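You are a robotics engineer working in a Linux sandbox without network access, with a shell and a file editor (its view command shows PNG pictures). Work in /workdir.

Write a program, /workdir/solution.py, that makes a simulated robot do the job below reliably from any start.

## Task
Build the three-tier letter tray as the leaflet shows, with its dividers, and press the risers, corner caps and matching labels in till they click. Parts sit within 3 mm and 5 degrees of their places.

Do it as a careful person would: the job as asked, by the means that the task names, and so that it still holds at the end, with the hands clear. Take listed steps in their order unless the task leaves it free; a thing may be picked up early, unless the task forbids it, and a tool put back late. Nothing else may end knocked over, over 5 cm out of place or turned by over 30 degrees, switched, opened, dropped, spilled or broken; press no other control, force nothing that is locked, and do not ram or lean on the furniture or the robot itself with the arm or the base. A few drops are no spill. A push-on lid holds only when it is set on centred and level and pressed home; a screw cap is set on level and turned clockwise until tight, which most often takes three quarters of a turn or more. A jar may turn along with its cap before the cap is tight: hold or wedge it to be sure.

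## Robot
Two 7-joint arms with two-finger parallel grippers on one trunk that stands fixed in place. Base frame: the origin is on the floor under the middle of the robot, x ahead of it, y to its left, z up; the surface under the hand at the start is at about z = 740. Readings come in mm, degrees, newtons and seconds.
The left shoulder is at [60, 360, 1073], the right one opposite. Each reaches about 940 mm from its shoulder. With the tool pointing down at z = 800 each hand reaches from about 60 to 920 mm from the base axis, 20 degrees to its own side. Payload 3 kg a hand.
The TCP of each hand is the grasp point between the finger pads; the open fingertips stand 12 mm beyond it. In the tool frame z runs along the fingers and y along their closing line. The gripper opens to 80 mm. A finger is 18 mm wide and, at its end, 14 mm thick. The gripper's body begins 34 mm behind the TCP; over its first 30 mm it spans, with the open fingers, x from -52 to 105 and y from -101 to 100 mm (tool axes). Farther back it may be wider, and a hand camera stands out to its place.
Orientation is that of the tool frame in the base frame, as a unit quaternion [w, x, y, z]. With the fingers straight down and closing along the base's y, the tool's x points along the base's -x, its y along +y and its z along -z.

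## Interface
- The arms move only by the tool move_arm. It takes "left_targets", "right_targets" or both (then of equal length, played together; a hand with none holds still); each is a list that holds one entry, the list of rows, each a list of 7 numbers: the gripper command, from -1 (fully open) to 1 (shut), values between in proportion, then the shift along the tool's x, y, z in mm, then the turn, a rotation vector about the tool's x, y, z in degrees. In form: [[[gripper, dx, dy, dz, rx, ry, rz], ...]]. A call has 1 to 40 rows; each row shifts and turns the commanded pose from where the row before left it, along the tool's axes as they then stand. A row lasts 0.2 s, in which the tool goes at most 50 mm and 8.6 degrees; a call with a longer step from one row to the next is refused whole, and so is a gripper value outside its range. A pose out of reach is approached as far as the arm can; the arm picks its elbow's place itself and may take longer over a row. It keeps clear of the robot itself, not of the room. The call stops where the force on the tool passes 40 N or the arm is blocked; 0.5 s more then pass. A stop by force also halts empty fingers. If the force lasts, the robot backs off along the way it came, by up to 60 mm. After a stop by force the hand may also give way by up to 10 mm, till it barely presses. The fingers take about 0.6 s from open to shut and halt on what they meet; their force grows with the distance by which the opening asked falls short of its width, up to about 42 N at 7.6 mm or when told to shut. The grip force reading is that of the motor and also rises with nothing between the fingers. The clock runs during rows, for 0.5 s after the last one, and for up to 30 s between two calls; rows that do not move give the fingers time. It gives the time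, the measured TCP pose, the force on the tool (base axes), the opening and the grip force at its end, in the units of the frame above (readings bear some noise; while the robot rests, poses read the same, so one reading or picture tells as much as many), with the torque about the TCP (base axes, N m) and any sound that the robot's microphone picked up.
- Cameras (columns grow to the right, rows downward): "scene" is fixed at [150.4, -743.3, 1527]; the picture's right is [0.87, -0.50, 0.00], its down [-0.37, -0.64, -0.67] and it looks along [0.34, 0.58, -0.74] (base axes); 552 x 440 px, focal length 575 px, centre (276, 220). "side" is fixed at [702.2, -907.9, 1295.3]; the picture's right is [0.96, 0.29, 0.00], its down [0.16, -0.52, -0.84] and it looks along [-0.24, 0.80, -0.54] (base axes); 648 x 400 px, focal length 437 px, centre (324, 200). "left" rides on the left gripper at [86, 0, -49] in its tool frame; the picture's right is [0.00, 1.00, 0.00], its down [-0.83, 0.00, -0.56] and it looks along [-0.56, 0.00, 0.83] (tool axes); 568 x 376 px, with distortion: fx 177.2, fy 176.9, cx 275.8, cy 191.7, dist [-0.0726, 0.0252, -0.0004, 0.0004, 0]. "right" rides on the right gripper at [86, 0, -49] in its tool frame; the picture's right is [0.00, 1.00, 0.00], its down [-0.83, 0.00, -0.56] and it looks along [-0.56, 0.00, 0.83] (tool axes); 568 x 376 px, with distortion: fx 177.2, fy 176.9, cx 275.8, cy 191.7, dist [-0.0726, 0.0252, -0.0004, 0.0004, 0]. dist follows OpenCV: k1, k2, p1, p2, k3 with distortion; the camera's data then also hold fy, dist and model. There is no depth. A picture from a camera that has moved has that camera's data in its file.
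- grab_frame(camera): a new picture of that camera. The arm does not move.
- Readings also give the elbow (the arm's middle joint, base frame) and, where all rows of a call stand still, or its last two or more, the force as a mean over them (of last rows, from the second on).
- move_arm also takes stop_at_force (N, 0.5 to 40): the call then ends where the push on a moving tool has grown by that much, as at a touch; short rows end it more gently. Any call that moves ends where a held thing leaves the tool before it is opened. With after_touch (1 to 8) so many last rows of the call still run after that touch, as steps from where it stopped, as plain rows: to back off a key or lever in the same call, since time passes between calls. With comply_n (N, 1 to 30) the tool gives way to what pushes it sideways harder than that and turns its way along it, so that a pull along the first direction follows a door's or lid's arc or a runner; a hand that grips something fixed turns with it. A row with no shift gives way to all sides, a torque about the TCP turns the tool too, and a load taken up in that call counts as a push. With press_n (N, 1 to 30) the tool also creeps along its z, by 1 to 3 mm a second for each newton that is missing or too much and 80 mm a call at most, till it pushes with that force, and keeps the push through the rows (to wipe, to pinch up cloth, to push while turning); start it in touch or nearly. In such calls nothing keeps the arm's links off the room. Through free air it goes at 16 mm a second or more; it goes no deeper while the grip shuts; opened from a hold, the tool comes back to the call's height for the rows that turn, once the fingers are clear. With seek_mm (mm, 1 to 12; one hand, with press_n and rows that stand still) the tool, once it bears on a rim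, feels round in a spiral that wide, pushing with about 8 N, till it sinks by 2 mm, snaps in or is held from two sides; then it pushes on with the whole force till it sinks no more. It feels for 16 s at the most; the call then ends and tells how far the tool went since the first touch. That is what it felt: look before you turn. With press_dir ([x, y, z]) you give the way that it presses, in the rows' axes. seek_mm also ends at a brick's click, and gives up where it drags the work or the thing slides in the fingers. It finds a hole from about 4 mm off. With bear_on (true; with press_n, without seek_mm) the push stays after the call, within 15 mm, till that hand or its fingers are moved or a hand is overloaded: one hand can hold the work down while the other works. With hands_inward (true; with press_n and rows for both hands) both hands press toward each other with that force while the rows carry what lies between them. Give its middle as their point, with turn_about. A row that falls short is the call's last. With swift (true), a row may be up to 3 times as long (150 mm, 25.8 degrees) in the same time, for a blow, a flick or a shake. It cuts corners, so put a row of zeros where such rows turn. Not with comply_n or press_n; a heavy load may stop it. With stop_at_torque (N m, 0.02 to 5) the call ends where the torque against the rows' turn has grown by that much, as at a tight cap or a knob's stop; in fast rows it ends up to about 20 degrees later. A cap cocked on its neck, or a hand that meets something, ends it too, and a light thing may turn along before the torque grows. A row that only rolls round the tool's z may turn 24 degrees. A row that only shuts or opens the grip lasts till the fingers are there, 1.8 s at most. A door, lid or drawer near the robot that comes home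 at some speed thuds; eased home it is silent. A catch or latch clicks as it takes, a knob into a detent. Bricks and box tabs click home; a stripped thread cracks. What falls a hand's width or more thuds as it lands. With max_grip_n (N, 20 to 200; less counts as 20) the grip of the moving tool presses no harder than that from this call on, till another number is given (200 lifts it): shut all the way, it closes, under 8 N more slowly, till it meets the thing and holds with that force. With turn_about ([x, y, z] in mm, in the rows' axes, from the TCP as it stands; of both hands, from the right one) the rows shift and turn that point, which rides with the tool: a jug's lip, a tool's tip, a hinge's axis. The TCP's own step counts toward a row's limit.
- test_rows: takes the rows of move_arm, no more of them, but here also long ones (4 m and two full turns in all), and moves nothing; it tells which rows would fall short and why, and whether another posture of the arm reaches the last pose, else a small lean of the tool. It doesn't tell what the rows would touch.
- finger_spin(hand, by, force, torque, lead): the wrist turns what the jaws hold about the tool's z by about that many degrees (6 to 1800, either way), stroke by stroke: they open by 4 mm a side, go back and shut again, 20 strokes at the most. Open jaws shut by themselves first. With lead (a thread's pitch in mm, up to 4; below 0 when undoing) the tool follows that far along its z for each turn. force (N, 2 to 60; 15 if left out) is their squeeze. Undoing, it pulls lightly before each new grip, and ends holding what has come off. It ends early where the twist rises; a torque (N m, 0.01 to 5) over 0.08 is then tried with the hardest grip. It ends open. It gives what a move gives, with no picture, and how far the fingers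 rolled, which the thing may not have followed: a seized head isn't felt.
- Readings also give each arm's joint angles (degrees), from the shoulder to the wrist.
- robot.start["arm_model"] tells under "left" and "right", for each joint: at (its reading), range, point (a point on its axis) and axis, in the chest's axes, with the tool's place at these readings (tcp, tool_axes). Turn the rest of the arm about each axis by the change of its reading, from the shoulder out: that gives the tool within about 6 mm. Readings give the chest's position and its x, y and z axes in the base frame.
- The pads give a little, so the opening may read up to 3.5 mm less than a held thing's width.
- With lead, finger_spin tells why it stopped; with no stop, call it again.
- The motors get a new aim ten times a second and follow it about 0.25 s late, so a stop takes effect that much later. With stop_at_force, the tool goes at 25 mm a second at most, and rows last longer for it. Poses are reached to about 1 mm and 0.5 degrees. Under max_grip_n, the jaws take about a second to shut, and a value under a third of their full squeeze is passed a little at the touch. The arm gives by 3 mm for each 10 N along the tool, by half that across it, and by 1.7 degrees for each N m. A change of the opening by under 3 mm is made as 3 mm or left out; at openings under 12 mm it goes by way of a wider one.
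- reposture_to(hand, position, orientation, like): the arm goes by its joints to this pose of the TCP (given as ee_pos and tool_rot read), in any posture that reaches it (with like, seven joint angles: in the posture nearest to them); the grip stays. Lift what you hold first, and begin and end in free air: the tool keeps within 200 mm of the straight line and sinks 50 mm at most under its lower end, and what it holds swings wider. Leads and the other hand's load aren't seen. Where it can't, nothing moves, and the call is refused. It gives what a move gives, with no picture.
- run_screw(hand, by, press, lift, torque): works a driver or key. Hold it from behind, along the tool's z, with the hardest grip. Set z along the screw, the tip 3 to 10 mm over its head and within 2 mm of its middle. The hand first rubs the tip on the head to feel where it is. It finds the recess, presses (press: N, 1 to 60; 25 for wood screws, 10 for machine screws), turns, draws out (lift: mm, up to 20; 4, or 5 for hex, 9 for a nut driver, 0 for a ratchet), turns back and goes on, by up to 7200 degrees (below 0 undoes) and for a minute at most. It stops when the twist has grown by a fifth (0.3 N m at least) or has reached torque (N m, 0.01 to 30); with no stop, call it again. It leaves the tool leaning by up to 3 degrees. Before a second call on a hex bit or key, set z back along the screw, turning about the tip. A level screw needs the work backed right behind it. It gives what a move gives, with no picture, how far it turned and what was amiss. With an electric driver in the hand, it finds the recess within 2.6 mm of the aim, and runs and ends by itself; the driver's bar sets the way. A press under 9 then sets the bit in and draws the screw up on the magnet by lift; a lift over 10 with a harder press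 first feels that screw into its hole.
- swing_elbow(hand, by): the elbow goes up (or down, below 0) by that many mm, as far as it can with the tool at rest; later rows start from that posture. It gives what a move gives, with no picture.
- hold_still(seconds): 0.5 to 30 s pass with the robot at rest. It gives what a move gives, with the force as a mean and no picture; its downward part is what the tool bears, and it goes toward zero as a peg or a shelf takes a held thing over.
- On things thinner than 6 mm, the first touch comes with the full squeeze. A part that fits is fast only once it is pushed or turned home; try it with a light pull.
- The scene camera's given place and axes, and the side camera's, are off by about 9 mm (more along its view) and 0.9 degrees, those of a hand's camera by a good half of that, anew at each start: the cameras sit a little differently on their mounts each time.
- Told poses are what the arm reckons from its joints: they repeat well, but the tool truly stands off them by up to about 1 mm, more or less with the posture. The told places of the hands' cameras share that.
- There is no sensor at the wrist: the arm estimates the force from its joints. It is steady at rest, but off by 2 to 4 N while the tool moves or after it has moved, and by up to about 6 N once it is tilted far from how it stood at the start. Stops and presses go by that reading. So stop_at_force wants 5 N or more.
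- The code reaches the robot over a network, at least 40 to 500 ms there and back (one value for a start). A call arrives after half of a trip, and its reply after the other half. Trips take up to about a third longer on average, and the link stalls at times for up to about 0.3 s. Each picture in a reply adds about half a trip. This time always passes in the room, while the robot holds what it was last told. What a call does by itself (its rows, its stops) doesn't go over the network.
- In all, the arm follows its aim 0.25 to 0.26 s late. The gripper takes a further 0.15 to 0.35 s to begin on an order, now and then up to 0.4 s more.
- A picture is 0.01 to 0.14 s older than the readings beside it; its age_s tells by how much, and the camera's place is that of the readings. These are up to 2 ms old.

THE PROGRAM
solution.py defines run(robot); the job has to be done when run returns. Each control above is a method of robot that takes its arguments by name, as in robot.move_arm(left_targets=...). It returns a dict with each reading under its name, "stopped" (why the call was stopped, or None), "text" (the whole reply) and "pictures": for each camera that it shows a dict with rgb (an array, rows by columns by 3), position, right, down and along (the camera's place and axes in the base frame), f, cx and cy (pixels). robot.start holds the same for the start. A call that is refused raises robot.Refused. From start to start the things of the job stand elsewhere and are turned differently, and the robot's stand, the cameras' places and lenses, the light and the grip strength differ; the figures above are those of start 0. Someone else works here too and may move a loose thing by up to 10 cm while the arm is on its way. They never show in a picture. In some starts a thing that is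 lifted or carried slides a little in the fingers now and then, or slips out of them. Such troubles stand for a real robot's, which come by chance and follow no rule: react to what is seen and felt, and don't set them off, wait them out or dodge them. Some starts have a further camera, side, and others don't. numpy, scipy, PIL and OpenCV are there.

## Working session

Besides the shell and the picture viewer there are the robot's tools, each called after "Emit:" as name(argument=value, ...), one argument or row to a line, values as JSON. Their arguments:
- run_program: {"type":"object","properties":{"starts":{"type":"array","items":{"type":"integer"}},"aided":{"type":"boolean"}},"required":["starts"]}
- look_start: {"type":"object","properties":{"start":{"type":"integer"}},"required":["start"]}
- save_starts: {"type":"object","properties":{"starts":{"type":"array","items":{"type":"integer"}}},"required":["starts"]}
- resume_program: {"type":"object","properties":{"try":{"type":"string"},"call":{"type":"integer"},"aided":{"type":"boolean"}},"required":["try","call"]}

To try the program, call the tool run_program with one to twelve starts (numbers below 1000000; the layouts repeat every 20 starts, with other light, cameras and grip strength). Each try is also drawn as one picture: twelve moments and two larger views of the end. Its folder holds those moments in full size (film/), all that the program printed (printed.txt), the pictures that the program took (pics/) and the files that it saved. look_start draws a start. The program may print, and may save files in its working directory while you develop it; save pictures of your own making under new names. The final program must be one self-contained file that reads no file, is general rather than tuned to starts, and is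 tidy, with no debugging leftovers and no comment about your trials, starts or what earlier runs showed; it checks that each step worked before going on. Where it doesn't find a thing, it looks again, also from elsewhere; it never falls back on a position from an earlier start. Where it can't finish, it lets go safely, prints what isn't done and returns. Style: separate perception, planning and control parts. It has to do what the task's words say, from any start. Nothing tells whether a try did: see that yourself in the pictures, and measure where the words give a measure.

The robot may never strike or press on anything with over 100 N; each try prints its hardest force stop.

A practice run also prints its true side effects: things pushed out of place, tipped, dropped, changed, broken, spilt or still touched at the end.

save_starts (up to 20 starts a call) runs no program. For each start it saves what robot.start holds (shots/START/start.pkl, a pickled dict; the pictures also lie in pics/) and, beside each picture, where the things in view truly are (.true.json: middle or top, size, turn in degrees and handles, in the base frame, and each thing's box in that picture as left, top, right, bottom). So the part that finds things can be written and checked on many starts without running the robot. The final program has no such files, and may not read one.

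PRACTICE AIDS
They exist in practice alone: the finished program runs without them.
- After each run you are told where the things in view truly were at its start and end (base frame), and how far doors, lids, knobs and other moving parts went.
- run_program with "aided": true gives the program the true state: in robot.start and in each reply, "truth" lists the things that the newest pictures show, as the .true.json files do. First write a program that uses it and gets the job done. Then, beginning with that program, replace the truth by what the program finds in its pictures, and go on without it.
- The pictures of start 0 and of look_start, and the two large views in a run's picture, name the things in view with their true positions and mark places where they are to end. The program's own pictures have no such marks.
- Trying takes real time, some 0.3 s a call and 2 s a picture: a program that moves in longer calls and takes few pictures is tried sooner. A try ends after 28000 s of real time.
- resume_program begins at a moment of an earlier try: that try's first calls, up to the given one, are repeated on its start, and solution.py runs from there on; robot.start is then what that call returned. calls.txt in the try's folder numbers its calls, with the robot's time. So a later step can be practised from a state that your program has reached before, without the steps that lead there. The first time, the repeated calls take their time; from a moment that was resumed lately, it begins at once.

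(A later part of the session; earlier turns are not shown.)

Emit:
run_program(
  starts=[307,312,315,308,310,300,301,303,305,309,313,318],
  aided=true,
)

```text
start 307: the program ran to its end; ended at 1103 s after 620 calls; force stops 0; side effects: none; picture: runs/028_start307/film.png
truly, at the start (base frame, mm): teal letter tray middle [485.0, -39.0, 756.0], turned -91.0 degrees; orange letter tray middle [587.0, 362.0, 755.0], turned 69.0 degrees; cream letter tray middle [487.0, -444.0, 755.0], turned 92.0 degrees; tray divider middle [528.0, 177.0, 765.0], turned 0.0 degrees; tray divider middle [528.0, -237.0, 765.0], turned 0.0 degrees; aluminium riser middle [325.0, 123.0, 777.0], turned -90.0 degrees; aluminium riser middle [325.0, -183.0, 777.0], turned -90.0 degrees; aluminium riser middle [375.0, 123.0, 777.0], turned -90.0 degrees; aluminium riser middle [375.0, -183.0, 777.0], turned -90.0 degrees; teal label tab middle [322.0, 177.0, 760.0], turned 0.0 degrees; aluminium riser middle [425.0, 123.0, 777.0], turned -90.0 degrees; aluminium riser middle [425.0, -183.0, 777.0], turned -90.0 degrees; aluminium riser middle [475.0, 123.0, 777.0], turned -90.0 degrees; aluminium riser middle [475.0, -183.0, 777.0], turned -90.0 degrees; orange label tab middle [322.0, -237.0, 760.0], turned 0.0 degrees; corner cap middle [525.0, 123.0, 756.0], turned -90.0 degrees
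truly, at the end (base frame, mm): teal letter tray middle [482.0, -38.0, 756.0], turned -92.0 degrees; orange letter tray middle [483.0, -38.0, 829.0], turned -92.0 degrees; cream letter tray middle [483.0, -38.0, 901.0], turned -92.0 degrees; tray divider middle [459.0, -38.0, 909.0], turned -92.0 degrees; tray divider middle [528.0, -40.0, 909.0], turned 88.0 degrees; aluminium riser middle [589.0, 46.0, 795.0], turned -63.0 degrees; aluminium riser middle [589.0, 46.0, 867.0], turned 88.0 degrees; aluminium riser middle [393.0, 54.0, 795.0], turned -63.0 degrees; aluminium riser middle [582.0, -129.0, 795.0], turned 151.0 degrees; teal label tab middle [372.0, -33.0, 762.0], turned -92.0 degrees; aluminium riser middle [387.0, -123.0, 867.0], turned 147.0 degrees; aluminium riser middle [583.0, -130.0, 867.0], turned -17.0 degrees; aluminium riser middle [393.0, 53.0, 867.0], turned -61.0 degrees; aluminium riser middle [386.0, -122.0, 795.0], turned -47.0 degrees; orange label tab middle [373.0, -34.0, 834.0], turned 88.0 degrees; corner cap middle [394.0, 53.0, 918.0], turned -92.0 degrees

start 312: the program ran to its end; ended at 1125 s after 663 calls; force stops 0; side effects: none; picture: runs/028_start312/film.png
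truly, at the start (base frame, mm): teal letter tray middle [461.0, 18.0, 756.0], turned -94.0 degrees; orange letter tray middle [531.0, 455.0, 755.0], turned -140.0 degrees; cream letter tray middle [431.0, -371.0, 755.0], turned -15.0 degrees; tray divider middle [532.0, 222.0, 765.0], turned -1.0 degrees; tray divider middle [528.0, -187.0, 765.0], turned 0.0 degrees; aluminium riser middle [328.0, 172.0, 777.0], turned -91.0 degrees; aluminium riser middle [325.0, -133.0, 777.0], turned -90.0 degrees; aluminium riser middle [378.0, 171.0, 777.0], turned -91.0 degrees; aluminium riser middle [375.0, -133.0, 777.0], turned -90.0 degrees; teal label tab middle [326.0, 226.0, 760.0], turned -1.0 degrees; aluminium riser middle [428.0, 170.0, 777.0], turned -91.0 degrees; aluminium riser middle [425.0, -133.0, 777.0], turned -90.0 degrees; aluminium riser middle [478.0, 169.0, 777.0], turned -91.0 degrees; aluminium riser middle [475.0, -133.0, 777.0], turned -90.0 degrees; orange label tab middle [322.0, -187.0, 760.0], turned 0.0 degrees; corner cap middle [484.0, 257.0, 749.0], turned 141.0 degrees
truly, at the end (base frame, mm): teal letter tray middle [460.0, 21.0, 756.0], turned -96.0 degrees; orange letter tray middle [461.0, 21.0, 829.0], turned -96.0 degrees; cream letter tray middle [461.0, 21.0, 901.0], turned -96.0 degrees; tray divider middle [437.0, 24.0, 909.0], turned -96.0 degrees; tray divider middle [506.0, 17.0, 909.0], turned 84.0 degrees; aluminium riser middle [572.0, 98.0, 795.0], turned -111.0 degrees; aluminium riser middle [359.0, -57.0, 795.0], turned -66.0 degrees; aluminium riser middle [554.0, -77.0, 795.0], turned -127.0 degrees; aluminium riser middle [554.0, -77.0, 867.0], turned -111.0 degrees; teal label tab middle [350.0, 32.0,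 762.0], turned -96.0 degrees; aluminium riser middle [377.0, 118.0, 795.0], turned -66.0 degrees; aluminium riser middle [359.0, -57.0, 867.0], turned -171.0 degrees; aluminium riser middle [573.0, 98.0, 867.0], turned -170.0 degrees; aluminium riser middle [378.0, 118.0, 867.0], turned 10.0 degrees; orange label tab middle [351.0, 33.0, 834.0], turned 84.0 degrees; corner cap middle [573.0, 98.0, 918.0], turned 61.0 degrees

start 315: the program ran to its end; ended at 798 s after 423 calls; force stops 0; side effects: none; picture: runs/028_start315/film.png
truly, at the start (base frame, mm): teal letter tray middle [490.0, 20.0, 756.0], turned -90.0 degrees; orange letter tray middle [399.0, 455.0, 755.0], turned 50.0 degrees; cream letter tray middle [441.0, -380.0, 755.0], turned -86.0 degrees; tray divider middle [528.0, 227.0, 765.0], turned 0.0 degrees; tray divider middle [529.0, -169.0, 765.0], turned 1.0 degrees; aluminium riser middle [325.0, 173.0, 777.0], turned -90.0 degrees; aluminium riser middle [326.0, -118.0, 777.0], turned -89.0 degrees; aluminium riser middle [375.0, 173.0, 777.0], turned -90.0 degrees; aluminium riser middle [376.0, -117.0, 777.0], turned -89.0 degrees; teal label tab middle [322.0, 227.0, 760.0], turned 0.0 degrees; aluminium riser middle [425.0, 173.0, 777.0], turned -90.0 degrees; aluminium riser middle [426.0, -117.0, 777.0], turned -89.0 degrees; aluminium riser middle [475.0, 173.0, 777.0], turned -90.0 degrees; aluminium riser middle [476.0, -116.0, 777.0], turned -89.0 degrees; orange label tab middle [324.0, -172.0, 760.0], turned 1.0 degrees; corner cap middle [522.0, 145.0, 749.0], turned -136.0 degrees
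truly, at the end (base frame, mm): teal letter tray middle [488.0, 22.0, 756.0], turned -91.0 degrees; orange letter tray middle [489.0, 22.0, 829.0], turned -91.0 degrees; cream letter tray middle [441.0, -380.0, 755.0], turned -86.0 degrees; tray divider middle [528.0, 227.0, 765.0], turned 0.0 degrees; tray divider middle [529.0, -169.0, 765.0], turned 1.0 degrees; aluminium riser middle [593.0, 108.0, 795.0], turned -106.0 degrees; aluminium riser middle [594.0, 108.0, 867.0], turned -76.0 degrees; aluminium riser middle [397.0, 112.0, 795.0], turned -47.0 degrees; aluminium riser middle [394.0, -64.0, 795.0], turned -107.0 degrees; teal label tab middle [378.0, 24.0, 762.0], turned -91.0 degrees; aluminium riser middle [590.0, -68.0, 867.0], turned -76.0 degrees; aluminium riser middle [590.0, -68.0, 795.0], turned 15.0 degrees; aluminium riser middle [398.0, 112.0, 867.0], turned -121.0 degrees; aluminium riser middle [547.0, -77.0, 747.0], turned -105.0 degrees; orange label tab middle [379.0, 24.0, 834.0], turned 89.0 degrees; corner cap middle [601.0, 310.0, 749.0], turned 44.0 degrees
Not finished, because the riser could not be fitted. Left to fit: riser, cream tray, cap, cap, cream label, cap, cap, divider, divider

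start 308: the program ran to its end; ended at 1265 s after 680 calls; force stops 0; side effects: none; picture: runs/028_start308/film.png
truly, at the start (base frame, mm): teal letter tray middle [490.0, 70.0, 756.0], turned -90.0 degrees; orange letter tray middle [511.0, 505.0, 755.0], turned 71.0 degrees; cream letter tray middle [427.0, -389.0, 755.0], turned 122.0 degrees; tray divider middle [528.0, 277.0, 765.0], turned 0.0 degrees; tray divider middle [528.0, -137.0, 765.0], turned 0.0 degrees; aluminium riser middle [325.0, 223.0, 777.0], turned -90.0 degrees; aluminium riser middle [325.0, -83.0, 777.0], turned -90.0 degrees; aluminium riser middle [375.0, 223.0, 777.0], turned -90.0 degrees; aluminium riser middle [375.0, -83.0, 777.0], turned -90.0 degrees; teal label tab middle [322.0, 277.0, 760.0], turned 0.0 degrees; aluminium riser middle [425.0, 223.0, 777.0], turned -90.0 degrees; aluminium riser middle [425.0, -83.0, 777.0], turned -90.0 degrees; aluminium riser middle [475.0, 223.0, 777.0], turned -90.0 degrees; aluminium riser middle [475.0, -83.0, 777.0], turned -90.0 degrees; orange label tab middle [322.0, -137.0, 760.0], turned 0.0 degrees; corner cap middle [508.0, 322.0, 749.0], turned -95.0 degrees
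truly, at the end (base frame, mm): teal letter tray middle [489.0, 72.0, 756.0], turned -91.0 degrees; orange letter tray middle [489.0, 71.0, 829.0], turned -91.0 degrees; cream letter tray middle [490.0, 71.0, 901.0], turned -91.0 degrees; tray divider middle [465.0, 71.0, 909.0], turned -91.0 degrees; tray divider middle [535.0, 70.0, 909.0], turned 89.0 degrees; aluminium riser middle [594.0, 158.0, 795.0], turned 43.0 degrees; aluminium riser middle [594.0, 158.0, 867.0], turned 60.0 degrees; aluminium riser middle [398.0, 161.0, 795.0], turned -91.0 degrees; aluminium riser middle [591.0, -18.0, 867.0], turned 44.0 degrees; teal label tab middle [379.0, 73.0, 762.0], turned -91.0 degrees; aluminium riser middle [398.0, 161.0, 867.0], turned -136.0 degrees; aluminium riser middle [395.0, -15.0, 795.0], turned -2.0 degrees; aluminium riser middle [395.0, -15.0, 867.0], turned -105.0 degrees; aluminium riser middle [591.0, -18.0, 795.0], turned -92.0 degrees; orange label tab middle [379.0, 73.0, 834.0], turned 89.0 degrees; corner cap middle [399.0, 161.0, 918.0], turned -96.0 degrees

start 310: the program ran to its end; ended at 1132 s after 634 calls; force stops 0; side effects: none; picture: runs/028_start310/film.png
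truly, at the start (base frame, mm): teal letter tray middle [519.0, 16.0, 756.0], turned -81.0 degrees; orange letter tray middle [577.0, 415.0, 755.0], turned -109.0 degrees; cream letter tray middle [432.0, -450.0, 755.0], turned -8.0 degrees; tray divider middle [528.0, 227.0, 765.0], turned 0.0 degrees; tray divider middle [528.0, -187.0, 765.0], turned 0.0 degrees; aluminium riser middle [325.0, 173.0, 777.0], turned -90.0 degrees; aluminium riser middle [325.0, -133.0, 777.0], turned -90.0 degrees; aluminium riser middle [375.0, 173.0, 777.0], turned -90.0 degrees; aluminium riser middle [375.0, -133.0, 777.0], turned -90.0 degrees; teal label tab middle [322.0, 227.0, 760.0], turned 0.0 degrees; aluminium riser middle [425.0, 173.0, 777.0], turned -90.0 degrees; aluminium riser middle [425.0, -133.0, 777.0], turned -90.0 degrees; aluminium riser middle [475.0, 173.0, 777.0], turned -90.0 degrees; aluminium riser middle [475.0, -133.0, 777.0], turned -90.0 degrees; orange label tab middle [322.0, -187.0, 760.0], turned 0.0 degrees; corner cap middle [507.0, 255.0, 749.0], turned -63.0 degrees
truly, at the end (base frame, mm): teal letter tray middle [516.0, 12.0, 756.0], turned -80.0 degrees; orange letter tray middle [516.0, 11.0, 829.0], turned -80.0 degrees; cream letter tray middle [517.0, 11.0, 901.0], turned -80.0 degrees; tray divider middle [492.0, 7.0, 909.0], turned -79.0 degrees; tray divider middle [561.0, 20.0, 909.0], turned 100.0 degrees; aluminium riser middle [602.0, 117.0, 795.0], turned -95.0 degrees; aluminium riser middle [602.0, 116.0, 867.0], turned -5.0 degrees; aluminium riser middle [634.0, -57.0, 867.0], turned 130.0 degrees; aluminium riser middle [440.0, -92.0, 795.0], turned -35.0 degrees; teal label tab middle [407.0, -8.0, 762.0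], turned -80.0 degrees; aluminium riser middle [409.0, 81.0, 867.0], turned -49.0 degrees; aluminium riser middle [633.0, -57.0, 795.0], turned 146.0 degrees; aluminium riser middle [441.0, -92.0, 867.0], turned 161.0 degrees; aluminium riser middle [409.0, 82.0, 795.0], turned 69.0 degrees; orange label tab middle [408.0, -8.0, 834.0], turned 100.0 degrees; corner cap middle [602.0, 117.0, 918.0], turned -142.0 degrees

start 300: the program ran to its end; ended at 1157 s after 648 calls; force stops 0; side effects: none; picture: runs/028_start300/film.png
truly, at the start (base frame, mm): teal letter tray middle [540.0, -30.0, 756.0], turned -90.0 degrees; orange letter tray middle [617.0, 400.0, 755.0], turned 33.0 degrees; cream letter tray middle [451.0, -414.0, 755.0], turned -173.0 degrees; tray divider middle [578.0, 177.0, 765.0], turned 0.0 degrees; tray divider middle [578.0, -237.0, 765.0], turned 0.0 degrees; aluminium riser middle [375.0, 123.0, 777.0], turned -90.0 degrees; aluminium riser middle [375.0, -183.0, 777.0], turned -90.0 degrees; aluminium riser middle [425.0, 123.0, 777.0], turned -90.0 degrees; aluminium riser middle [425.0, -183.0, 777.0], turned -90.0 degrees; teal label tab middle [372.0, 177.0, 760.0], turned 0.0 degrees; aluminium riser middle [475.0, 123.0, 777.0], turned -90.0 degrees; aluminium riser middle [475.0, -183.0, 777.0], turned -90.0 degrees; aluminium riser middle [525.0, 123.0, 777.0], turned -90.0 degrees; aluminium riser middle [525.0, -183.0, 777.0], turned -90.0 degrees; orange label tab middle [372.0, -237.0, 760.0], turned 0.0 degrees; corner cap middle [575.0, 123.0, 756.0], turned -90.0 degrees
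truly, at the end (base frame, mm): teal letter tray middle [537.0, -32.0, 756.0], turned -90.0 degrees; orange letter tray middle [538.0, -32.0, 829.0], turned -90.0 degrees; cream letter tray middle [538.0, -32.0, 901.0], turned -90.0 degrees; tray divider middle [513.0, -32.0, 909.0], turned -90.0 degrees; tray divider middle [583.0, -32.0, 909.0], turned 90.0 degrees; aluminium riser middle [641.0, 56.0, 795.0], turned -105.0 degrees; aluminium riser middle [641.0, 56.0, 867.0], turned 58.0 degrees; aluminium riser middle [445.0, 56.0, 795.0], turned -60.0 degrees; aluminium riser middle [641.0, -120.0, 867.0], turned 108.0 degrees; teal label tab middle [427.0, -32.0, 762.0], turned -90.0 degrees; aluminium riser middle [445.0, 56.0, 867.0], turned -120.0 degrees; aluminium riser middle [445.0, -120.0, 795.0], turned -120.0 degrees; aluminium riser middle [445.0, -120.0, 867.0], turned -46.0 degrees; aluminium riser middle [641.0, -120.0, 795.0], turned -92.0 degrees; orange label tab middle [428.0, -32.0, 834.0], turned 90.0 degrees; corner cap middle [445.0, 55.0, 918.0], turned -90.0 degrees

start 301: the program ran to its end; ended at 1147 s after 676 calls; force stops 0; side effects: none; picture: runs/028_start301/film.png
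truly, at the start (base frame, mm): teal letter tray middle [490.0, 20.0, 756.0], turned -90.0 degrees; orange letter tray middle [466.0, 447.0, 755.0], turned -110.0 degrees; cream letter tray middle [506.0, -344.0, 755.0], turned -84.0 degrees; tray divider middle [528.0, 227.0, 765.0], turned 0.0 degrees; tray divider middle [528.0, -187.0, 765.0], turned 0.0 degrees; aluminium riser middle [325.0, 173.0, 777.0], turned -90.0 degrees; aluminium riser middle [325.0, -133.0, 777.0], turned -90.0 degrees; aluminium riser middle [375.0, 173.0, 777.0], turned -90.0 degrees; aluminium riser middle [375.0, -133.0, 777.0], turned -90.0 degrees; teal label tab middle [322.0, 227.0, 760.0], turned 0.0 degrees; aluminium riser middle [425.0, 173.0, 777.0], turned -90.0 degrees; aluminium riser middle [425.0, -133.0, 777.0], turned -90.0 degrees; aluminium riser middle [475.0, 173.0, 777.0], turned -90.0 degrees; aluminium riser middle [475.0, -133.0, 777.0], turned -90.0 degrees; orange label tab middle [322.0, -187.0, 760.0], turned 0.0 degrees; corner cap middle [445.0, 278.0, 749.0], turned 25.0 degrees
truly, at the end (base frame, mm): teal letter tray middle [489.0, 22.0, 756.0], turned -91.0 degrees; orange letter tray middle [489.0, 21.0, 829.0], turned -91.0 degrees; cream letter tray middle [489.0, 20.0, 901.0], turned -91.0 degrees; tray divider middle [464.0, 20.0, 909.0], turned -91.0 degrees; tray divider middle [534.0, 19.0, 909.0], turned 89.0 degrees; aluminium riser middle [593.0, 108.0, 795.0], turned -106.0 degrees; aluminium riser middle [593.0, 107.0, 867.0], turned -77.0 degrees; aluminium riser middle [397.0, 111.0, 795.0], turned -31.0 degrees; aluminium riser middle [590.0, -69.0, 867.0], turned 44.0 degrees; teal label tab middle [378.0, 23.0, 762.0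], turned -91.0 degrees; aluminium riser middle [397.0, 110.0, 867.0], turned -137.0 degrees; aluminium riser middle [394.0, -65.0, 795.0], turned -46.0 degrees; aluminium riser middle [395.0, -66.0, 867.0], turned -46.0 degrees; aluminium riser middle [590.0, -68.0, 795.0], turned -91.0 degrees; orange label tab middle [378.0, 23.0, 834.0], turned 89.0 degrees; corner cap middle [591.0, -69.0, 918.0], turned 69.0 degrees

start 303: the program ran to its end; ended at 1087 s after 619 calls; force stops 0; side effects: none; picture: runs/028_start303/film.png
truly, at the start (base frame, mm): teal letter tray middle [527.0, -24.0, 756.0], turned -93.0 degrees; orange letter tray middle [647.0, 389.0, 755.0], turned -72.0 degrees; cream letter tray middle [476.0, -473.0, 755.0], turned 113.0 degrees; tray divider middle [589.0, 171.0, 765.0], turned 0.0 degrees; tray divider middle [582.0, -226.0, 765.0], turned 0.0 degrees; aluminium riser middle [386.0, 119.0, 777.0], turned -90.0 degrees; aluminium riser middle [380.0, -172.0, 777.0], turned -90.0 degrees; aluminium riser middle [436.0, 118.0, 777.0], turned -90.0 degrees; aluminium riser middle [430.0, -172.0, 777.0], turned -90.0 degrees; teal label tab middle [383.0, 173.0, 760.0], turned 0.0 degrees; aluminium riser middle [486.0, 118.0, 777.0], turned -90.0 degrees; aluminium riser middle [480.0, -172.0, 777.0], turned -90.0 degrees; aluminium riser middle [536.0, 117.0, 777.0], turned -90.0 degrees; aluminium riser middle [530.0, -172.0, 777.0], turned -90.0 degrees; orange label tab middle [376.0, -226.0, 760.0], turned 0.0 degrees; corner cap middle [552.0, 211.0, 749.0], turned 59.0 degrees
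truly, at the end (base frame, mm): teal letter tray middle [523.0, -22.0, 756.0], turned -93.0 degrees; orange letter tray middle [524.0, -22.0, 829.0], turned -93.0 degrees; cream letter tray middle [524.0, -21.0, 901.0], turned -93.0 degrees; tray divider middle [499.0, -20.0, 909.0], turned -93.0 degrees; tray divider middle [569.0, -24.0, 909.0], turned 87.0 degrees; aluminium riser middle [631.0, 60.0, 795.0], turned -109.0 degrees; aluminium riser middle [632.0, 60.0, 867.0], turned 55.0 degrees; aluminium riser middle [622.0, -116.0, 795.0], turned 161.0 degrees; aluminium riser middle [622.0, -115.0, 867.0], turned 26.0 degrees; teal label tab middle [413.0, -17.0, 762.0], turned -93.0 degrees; aluminium riser middle [435.0, 70.0, 795.0], turned -49.0 degrees; aluminium riser middle [426.0, -105.0, 867.0], turned -62.0 degrees; aluminium riser middle [426.0, -105.0, 795.0], turned 86.0 degrees; aluminium riser middle [436.0, 71.0, 867.0], turned -138.0 degrees; orange label tab middle [414.0, -16.0, 834.0], turned 87.0 degrees; corner cap middle [436.0, 71.0, 918.0], turned 130.0 degrees

start 305: the program ran to its end; ended at 1257 s after 650 calls; force stops 0; side effects: none; picture: runs/028_start305/film.png
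truly, at the start (base frame, mm): teal letter tray middle [490.0, 20.0, 756.0], turned -90.0 degrees; orange letter tray middle [478.0, 436.0, 755.0], turned 33.0 degrees; cream letter tray middle [410.0, -366.0, 755.0], turned -74.0 degrees; tray divider middle [534.0, 208.0, 765.0], turned -2.0 degrees; tray divider middle [528.0, -187.0, 765.0], turned 0.0 degrees; aluminium riser middle [330.0, 161.0, 777.0], turned -92.0 degrees; aluminium riser middle [325.0, -133.0, 777.0], turned -90.0 degrees; aluminium riser middle [380.0, 159.0, 777.0], turned -92.0 degrees; aluminium riser middle [375.0, -133.0, 777.0], turned -90.0 degrees; teal label tab middle [328.0, 215.0, 760.0], turned -2.0 degrees; aluminium riser middle [429.0, 158.0, 777.0], turned -92.0 degrees; aluminium riser middle [425.0, -133.0, 777.0], turned -90.0 degrees; aluminium riser middle [479.0, 156.0, 777.0], turned -92.0 degrees; aluminium riser middle [475.0, -133.0, 777.0], turned -90.0 degrees; orange label tab middle [322.0, -187.0, 760.0], turned 0.0 degrees; corner cap middle [440.0, 257.0, 749.0], turned -40.0 degrees
truly, at the end (base frame, mm): teal letter tray middle [487.0, 22.0, 756.0], turned -92.0 degrees; orange letter tray middle [487.0, 22.0, 829.0], turned -92.0 degrees; cream letter tray middle [488.0, 22.0, 901.0], turned -92.0 degrees; tray divider middle [533.0, 20.0, 909.0], turned -92.0 degrees; tray divider middle [463.0, 22.0, 909.0], turned 88.0 degrees; aluminium riser middle [592.0, 107.0, 795.0], turned -106.0 degrees; aluminium riser middle [593.0, 107.0, 867.0], turned -47.0 degrees; aluminium riser middle [587.0, -69.0, 795.0], turned -90.0 degrees; aluminium riser middle [588.0, -69.0, 867.0], turned -92.0 degrees; teal label tab middle [376.0, 25.0, 762.0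], turned -92.0 degrees; aluminium riser middle [396.0, 112.0, 795.0], turned -106.0 degrees; aluminium riser middle [397.0, 112.0, 867.0], turned -91.0 degrees; aluminium riser middle [391.0, -64.0, 795.0], turned 88.0 degrees; aluminium riser middle [392.0, -64.0, 867.0], turned 178.0 degrees; orange label tab middle [377.0, 25.0, 834.0], turned 88.0 degrees; corner cap middle [588.0, -69.0, 918.0], turned -130.0 degrees

start 309: the program ran to its end; ended at 1068 s after 630 calls; force stops 0; side effects: none; picture: runs/028_start309/film.png
truly, at the start (base frame, mm): teal letter tray middle [490.0, -30.0, 756.0], turned -90.0 degrees; orange letter tray middle [457.0, 380.0, 755.0], turned 120.0 degrees; cream letter tray middle [470.0, -436.0, 755.0], turned -2.0 degrees; tray divider middle [529.0, 162.0, 765.0], turned -2.0 degrees; tray divider middle [528.0, -237.0, 765.0], turned 0.0 degrees; aluminium riser middle [324.0, 115.0, 777.0], turned -92.0 degrees; aluminium riser middle [325.0, -183.0, 777.0], turned -90.0 degrees; aluminium riser middle [374.0, 113.0, 777.0], turned -92.0 degrees; aluminium riser middle [375.0, -183.0, 777.0], turned -90.0 degrees; teal label tab middle [323.0, 169.0, 760.0], turned -2.0 degrees; aluminium riser middle [424.0, 112.0, 777.0], turned -92.0 degrees; aluminium riser middle [425.0, -183.0, 777.0], turned -90.0 degrees; aluminium riser middle [474.0, 110.0, 777.0], turned -92.0 degrees; aluminium riser middle [475.0, -183.0, 777.0], turned -90.0 degrees; orange label tab middle [322.0, -237.0, 760.0], turned 0.0 degrees; corner cap middle [524.0, 108.0, 756.0], turned -92.0 degrees
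truly, at the end (base frame, mm): teal letter tray middle [487.0, -32.0, 756.0], turned -89.0 degrees; orange letter tray middle [488.0, -32.0, 829.0], turned -89.0 degrees; cream letter tray middle [488.0, -33.0, 901.0], turned -89.0 degrees; tray divider middle [534.0, -32.0, 909.0], turned -89.0 degrees; tray divider middle [464.0, -33.0, 909.0], turned 91.0 degrees; aluminium riser middle [589.0, 58.0, 795.0], turned 31.0 degrees; aluminium riser middle [590.0, 58.0, 867.0], turned -90.0 degrees; aluminium riser middle [592.0, -118.0, 795.0], turned -74.0 degrees; aluminium riser middle [593.0, -118.0, 867.0], turned -90.0 degrees; teal label tab middle [377.0, -34.0, 762.0], turned -89.0 degrees; aluminium riser middle [393.0, 55.0, 795.0], turned -120.0 degrees; aluminium riser middle [394.0, 54.0, 867.0], turned -104.0 degrees; aluminium riser middle [396.0, -121.0, 795.0], turned -118.0 degrees; aluminium riser middle [397.0, -122.0, 867.0], turned -179.0 degrees; orange label tab middle [378.0, -34.0, 834.0], turned 91.0 degrees; corner cap middle [394.0, 54.0, 918.0], turned -179.0 degrees

start 313: the program ran to its end; ended at 1475 s after 736 calls; force stops 0; side effects: none; picture: runs/028_start313/film.png
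truly, at the start (base frame, mm): teal letter tray middle [488.0, 15.0, 756.0], turned -93.0 degrees; orange letter tray middle [447.0, 453.0, 755.0], turned 104.0 degrees; cream letter tray middle [470.0, -449.0, 755.0], turned -140.0 degrees; tray divider middle [534.0, 226.0, 765.0], turned 0.0 degrees; tray divider middle [528.0, -187.0, 765.0], turned 0.0 degrees; aluminium riser middle [331.0, 171.0, 777.0], turned -90.0 degrees; aluminium riser middle [325.0, -133.0, 777.0], turned -90.0 degrees; aluminium riser middle [381.0, 171.0, 777.0], turned -90.0 degrees; aluminium riser middle [375.0, -133.0, 777.0], turned -90.0 degrees; teal label tab middle [328.0, 225.0, 760.0], turned 0.0 degrees; aluminium riser middle [431.0, 171.0, 777.0], turned -90.0 degrees; aluminium riser middle [425.0, -133.0, 777.0], turned -90.0 degrees; aluminium riser middle [481.0, 172.0, 777.0], turned -90.0 degrees; aluminium riser middle [475.0, -133.0, 777.0], turned -90.0 degrees; orange label tab middle [322.0, -187.0, 760.0], turned 0.0 degrees; corner cap middle [526.0, 260.0, 749.0], turned 175.0 degrees
truly, at the end (base frame, mm): teal letter tray middle [487.0, 18.0, 756.0], turned -96.0 degrees; orange letter tray middle [487.0, 17.0, 829.0], turned -96.0 degrees; cream letter tray middle [487.0, 17.0, 901.0], turned -96.0 degrees; tray divider middle [462.0, 19.0, 909.0], turned -96.0 degrees; tray divider middle [532.0, 12.0, 909.0], turned 84.0 degrees; aluminium riser middle [598.0, 95.0, 795.0], turned 23.0 degrees; aluminium riser middle [386.0, -61.0, 795.0], turned 175.0 degrees; aluminium riser middle [581.0, -80.0, 795.0], turned -111.0 degrees; aluminium riser middle [581.0, -80.0, 867.0], turned 39.0 degrees; teal label tab middle [377.0, 29.0, 762.0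], turned -96.0 degrees; aluminium riser middle [403.0, 114.0, 795.0], turned -66.0 degrees; aluminium riser middle [403.0, 114.0, 867.0], turned 23.0 degrees; aluminium riser middle [598.0, 95.0, 867.0], turned -6.0 degrees; aluminium riser middle [386.0, -61.0, 867.0], turned -95.0 degrees; orange label tab middle [377.0, 28.0, 834.0], turned 84.0 degrees; corner cap middle [598.0, 94.0, 918.0], turned 94.0 degrees

start 318: the program ran to its end; ended at 1046 s after 615 calls; force stops 0; side effects: none; picture: runs/028_start318/film.png
truly, at the start (base frame, mm): teal letter tray middle [473.0, 17.0, 756.0], turned -94.0 degrees; orange letter tray middle [399.0, 400.0, 755.0], turned -175.0 degrees; cream letter tray middle [427.0, -412.0, 755.0], turned -19.0 degrees; tray divider middle [528.0, 227.0, 765.0], turned 0.0 degrees; tray divider middle [528.0, -187.0, 765.0], turned 0.0 degrees; aluminium riser middle [325.0, 173.0, 777.0], turned -90.0 degrees; aluminium riser middle [325.0, -133.0, 777.0], turned -90.0 degrees; aluminium riser middle [375.0, 173.0, 777.0], turned -90.0 degrees; aluminium riser middle [375.0, -133.0, 777.0], turned -90.0 degrees; teal label tab middle [322.0, 227.0, 760.0], turned 0.0 degrees; aluminium riser middle [425.0, 173.0, 777.0], turned -90.0 degrees; aluminium riser middle [425.0, -133.0, 777.0], turned -90.0 degrees; aluminium riser middle [475.0, 173.0, 777.0], turned -90.0 degrees; aluminium riser middle [475.0, -133.0, 777.0], turned -90.0 degrees; orange label tab middle [322.0, -187.0, 760.0], turned 0.0 degrees; corner cap middle [525.0, 173.0, 756.0], turned -90.0 degrees
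truly, at the end (base frame, mm): teal letter tray middle [470.0, 13.0, 756.0], turned -92.0 degrees; orange letter tray middle [470.0, 13.0, 829.0], turned -92.0 degrees; cream letter tray middle [471.0, 13.0, 901.0], turned -92.0 degrees; tray divider middle [446.0, 14.0, 909.0], turned -92.0 degrees; tray divider middle [516.0, 11.0, 909.0], turned 88.0 degrees; aluminium riser middle [576.0, 97.0, 795.0], turned 28.0 degrees; aluminium riser middle [577.0, 97.0, 867.0], turned -91.0 degrees; aluminium riser middle [570.0, -79.0, 795.0], turned -125.0 degrees; aluminium riser middle [374.0, -72.0, 795.0], turned -91.0 degrees; teal label tab middle [360.0, 16.0, 762.0], turned -92.0 degrees; aluminium riser middle [380.0, 104.0, 795.0], turned -106.0 degrees; aluminium riser middle [375.0, -72.0, 867.0], turned -152.0 degrees; aluminium riser middle [571.0, -79.0, 867.0], turned -33.0 degrees; aluminium riser middle [381.0, 104.0, 867.0], turned 13.0 degrees; orange label tab middle [360.0, 16.0, 834.0], turned 88.0 degrees; corner cap middle [375.0, -72.0, 918.0], turned -62.0 degrees
```

```bash
cd /workdir && cat lg.py && python lg.py -q runs/028_start* | cut -c1-220 | head -120
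```

```text
import sys,re
# compact log: one line per pick; -q leaves out plain successes
quiet='-q' in sys.argv
def out(line):
    if line and not (quiet and '!!' not in line and 'HAND' not in line and 'SETD' not in line and line.count(' t')<3): print(line[:420])
for d in sys.argv[1:]:
    if d=='-q': continue
    print('==',d); line=''; last=None; n=0
    for l in open(d+'/log.txt'):
        c,r=re.match(r'\[(\d+)\] (.*)',l.rstrip()).groups() if l.startswith('[') else ('',l)
        r=r.strip()
        if r.startswith('PICK'):
            m=re.match(r'PICK (.*?) \[.*?\] (\w)\w+ hd (\S+) lean (\S+) w (\S+) cost (\S+) (\w*) ?cpu',r); out(line); last=None
            line=f'[{c}] {m[1]} {m[2]} l{m[4]} w{float(m[5]):.0f} {m[7][:4]}'
        elif r.startswith('touch'):
            z=re.findall(r'\[(.*?)\]',r); line+=' t%.1f'%float(z[1].split()[2])
        elif r.startswith('press'):
            m=re.match(r'press \((\d+),\) (\w+) \[(.*?)\]',r); line+=' p%s%.1f'%('*' if m[2]=='True' else ':',float(m[3].split()[2]))
        elif r.startswith('TROUBLE'):
            t=re.sub(r'the (\w+ label|riser|cap|divider) |no (\w+ label|riser|cap|divider) ',lambda m:'' if m[1] else 'no ',r[8:]).replace('could be taken from where it was','plan').replace(' ','_')
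            if t!=last and 'purpose' not in t and 'SKIP' not in t: line+=f' !![{c}]'+re.sub('_+','_',t)
            last=t
        elif r.startswith('fallen'): m=re.search(r'(\d\.\d+) \[(.*?)\]',r); line+=' F%s@%s'%(m[1],','.join(str(round(float(x))) for x in m[2].split()))
        elif r.startswith('SETDOWN'): line+=' SETDOWN'
        elif r.startswith('DONE'): line+=' OK'
    out(line)
== runs/028_start300
[248] riser r l0 w13  !![258]the_part_slipped_out_of_the_fingers F0.63@458,-209,761
[280] riser r l0 w13  SETDOWN t753.9 F0.65@581,-410,747
[306] riser r l0 w13 HAND t0.8 p*-0.5 OK
== runs/028_start301
[67] cap r l0 w6  SETDOWN t763.8
[327] orange label r l0 w4  t7.2 p:5.9 t9.0 p:8.7 t0.3 p*-1.0 OK
[555] cap r l0 w6 HAND t0.4 p*-1.0 OK
== runs/028_start303
[286] cap l l24 w17  SETDOWN t765.7
== runs/028_start305
[175] riser l l0 w13  t7.8 p:7.7 t7.7 p:7.6 t1.2 p*-0.2 OK
[602] divider l l0 w2  !![604]is_not_where_it_was
== runs/028_start307
[298] riser l l12 w13  t7.2 p:7.1 t7.2 p:7.1 t7.2 p:7.1 t0.8 p*-0.8 OK
== runs/028_start308
[75] cap r l36 w17  SETDOWN t766.0
[99] cap r l12 w17  SETDOWN t764.6
[578] cap r l0 w6 HAND t1.4 p*-0.3 OK
== runs/028_start309
[47] cap r l24 w17  SETDOWN t765.3
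[135] teal label l l0 w4  t8.7 p:8.4 t6.8 p:0.9 p*-0.5 OK
== runs/028_start310
[120] cap r l12 w17  SETDOWN t764.4
== runs/028_start312
[424] cap r l12 w17  !![426]is_not_where_it_was
[440] cap r l12 w17  !![442]is_not_where_it_was
[456] cap r l12 w17  !![458]is_not_where_it_was
[564] cap r l12 w17  !![566]is_not_where_it_was
== runs/028_start313
[329] riser r l12 w13  !![379]the_orange_tray_does_not_show_under_the_riser SETDOWN t776.5 F0.78@602,-330,771
[663] divider r l0 w2  t22.0 p:13.6 p:10.7 p:10.6 t19.1 p:12.7 p:12.7 t20.9 p:14.8 p:15.0 t-0.2 p:-0.7 OK
== runs/028_start315
[67] cap l l36 w17  SETDOWN t765.6
[122] riser r l0 w13  !![132]the_part_slipped_out_of_the_fingers F0.73@548,-77,747
[395] riser l l0 w13  t0.7 p*-0.3 OK !![423]SLID_[0._0.] !![423]no_plan !![423]SLID_[0._0.] !![423]no_plan !![423]SLID_[0._0.] !![423]no_plan !![423]SLID_[0._0.] !![423]no_plan !![423]SLID_[0._0.] !![423]no_plan !![423]S
== runs/028_start318
[380] cream tray r l0 w3  !![382]the_cream_tray_is_not_where_it_was
```

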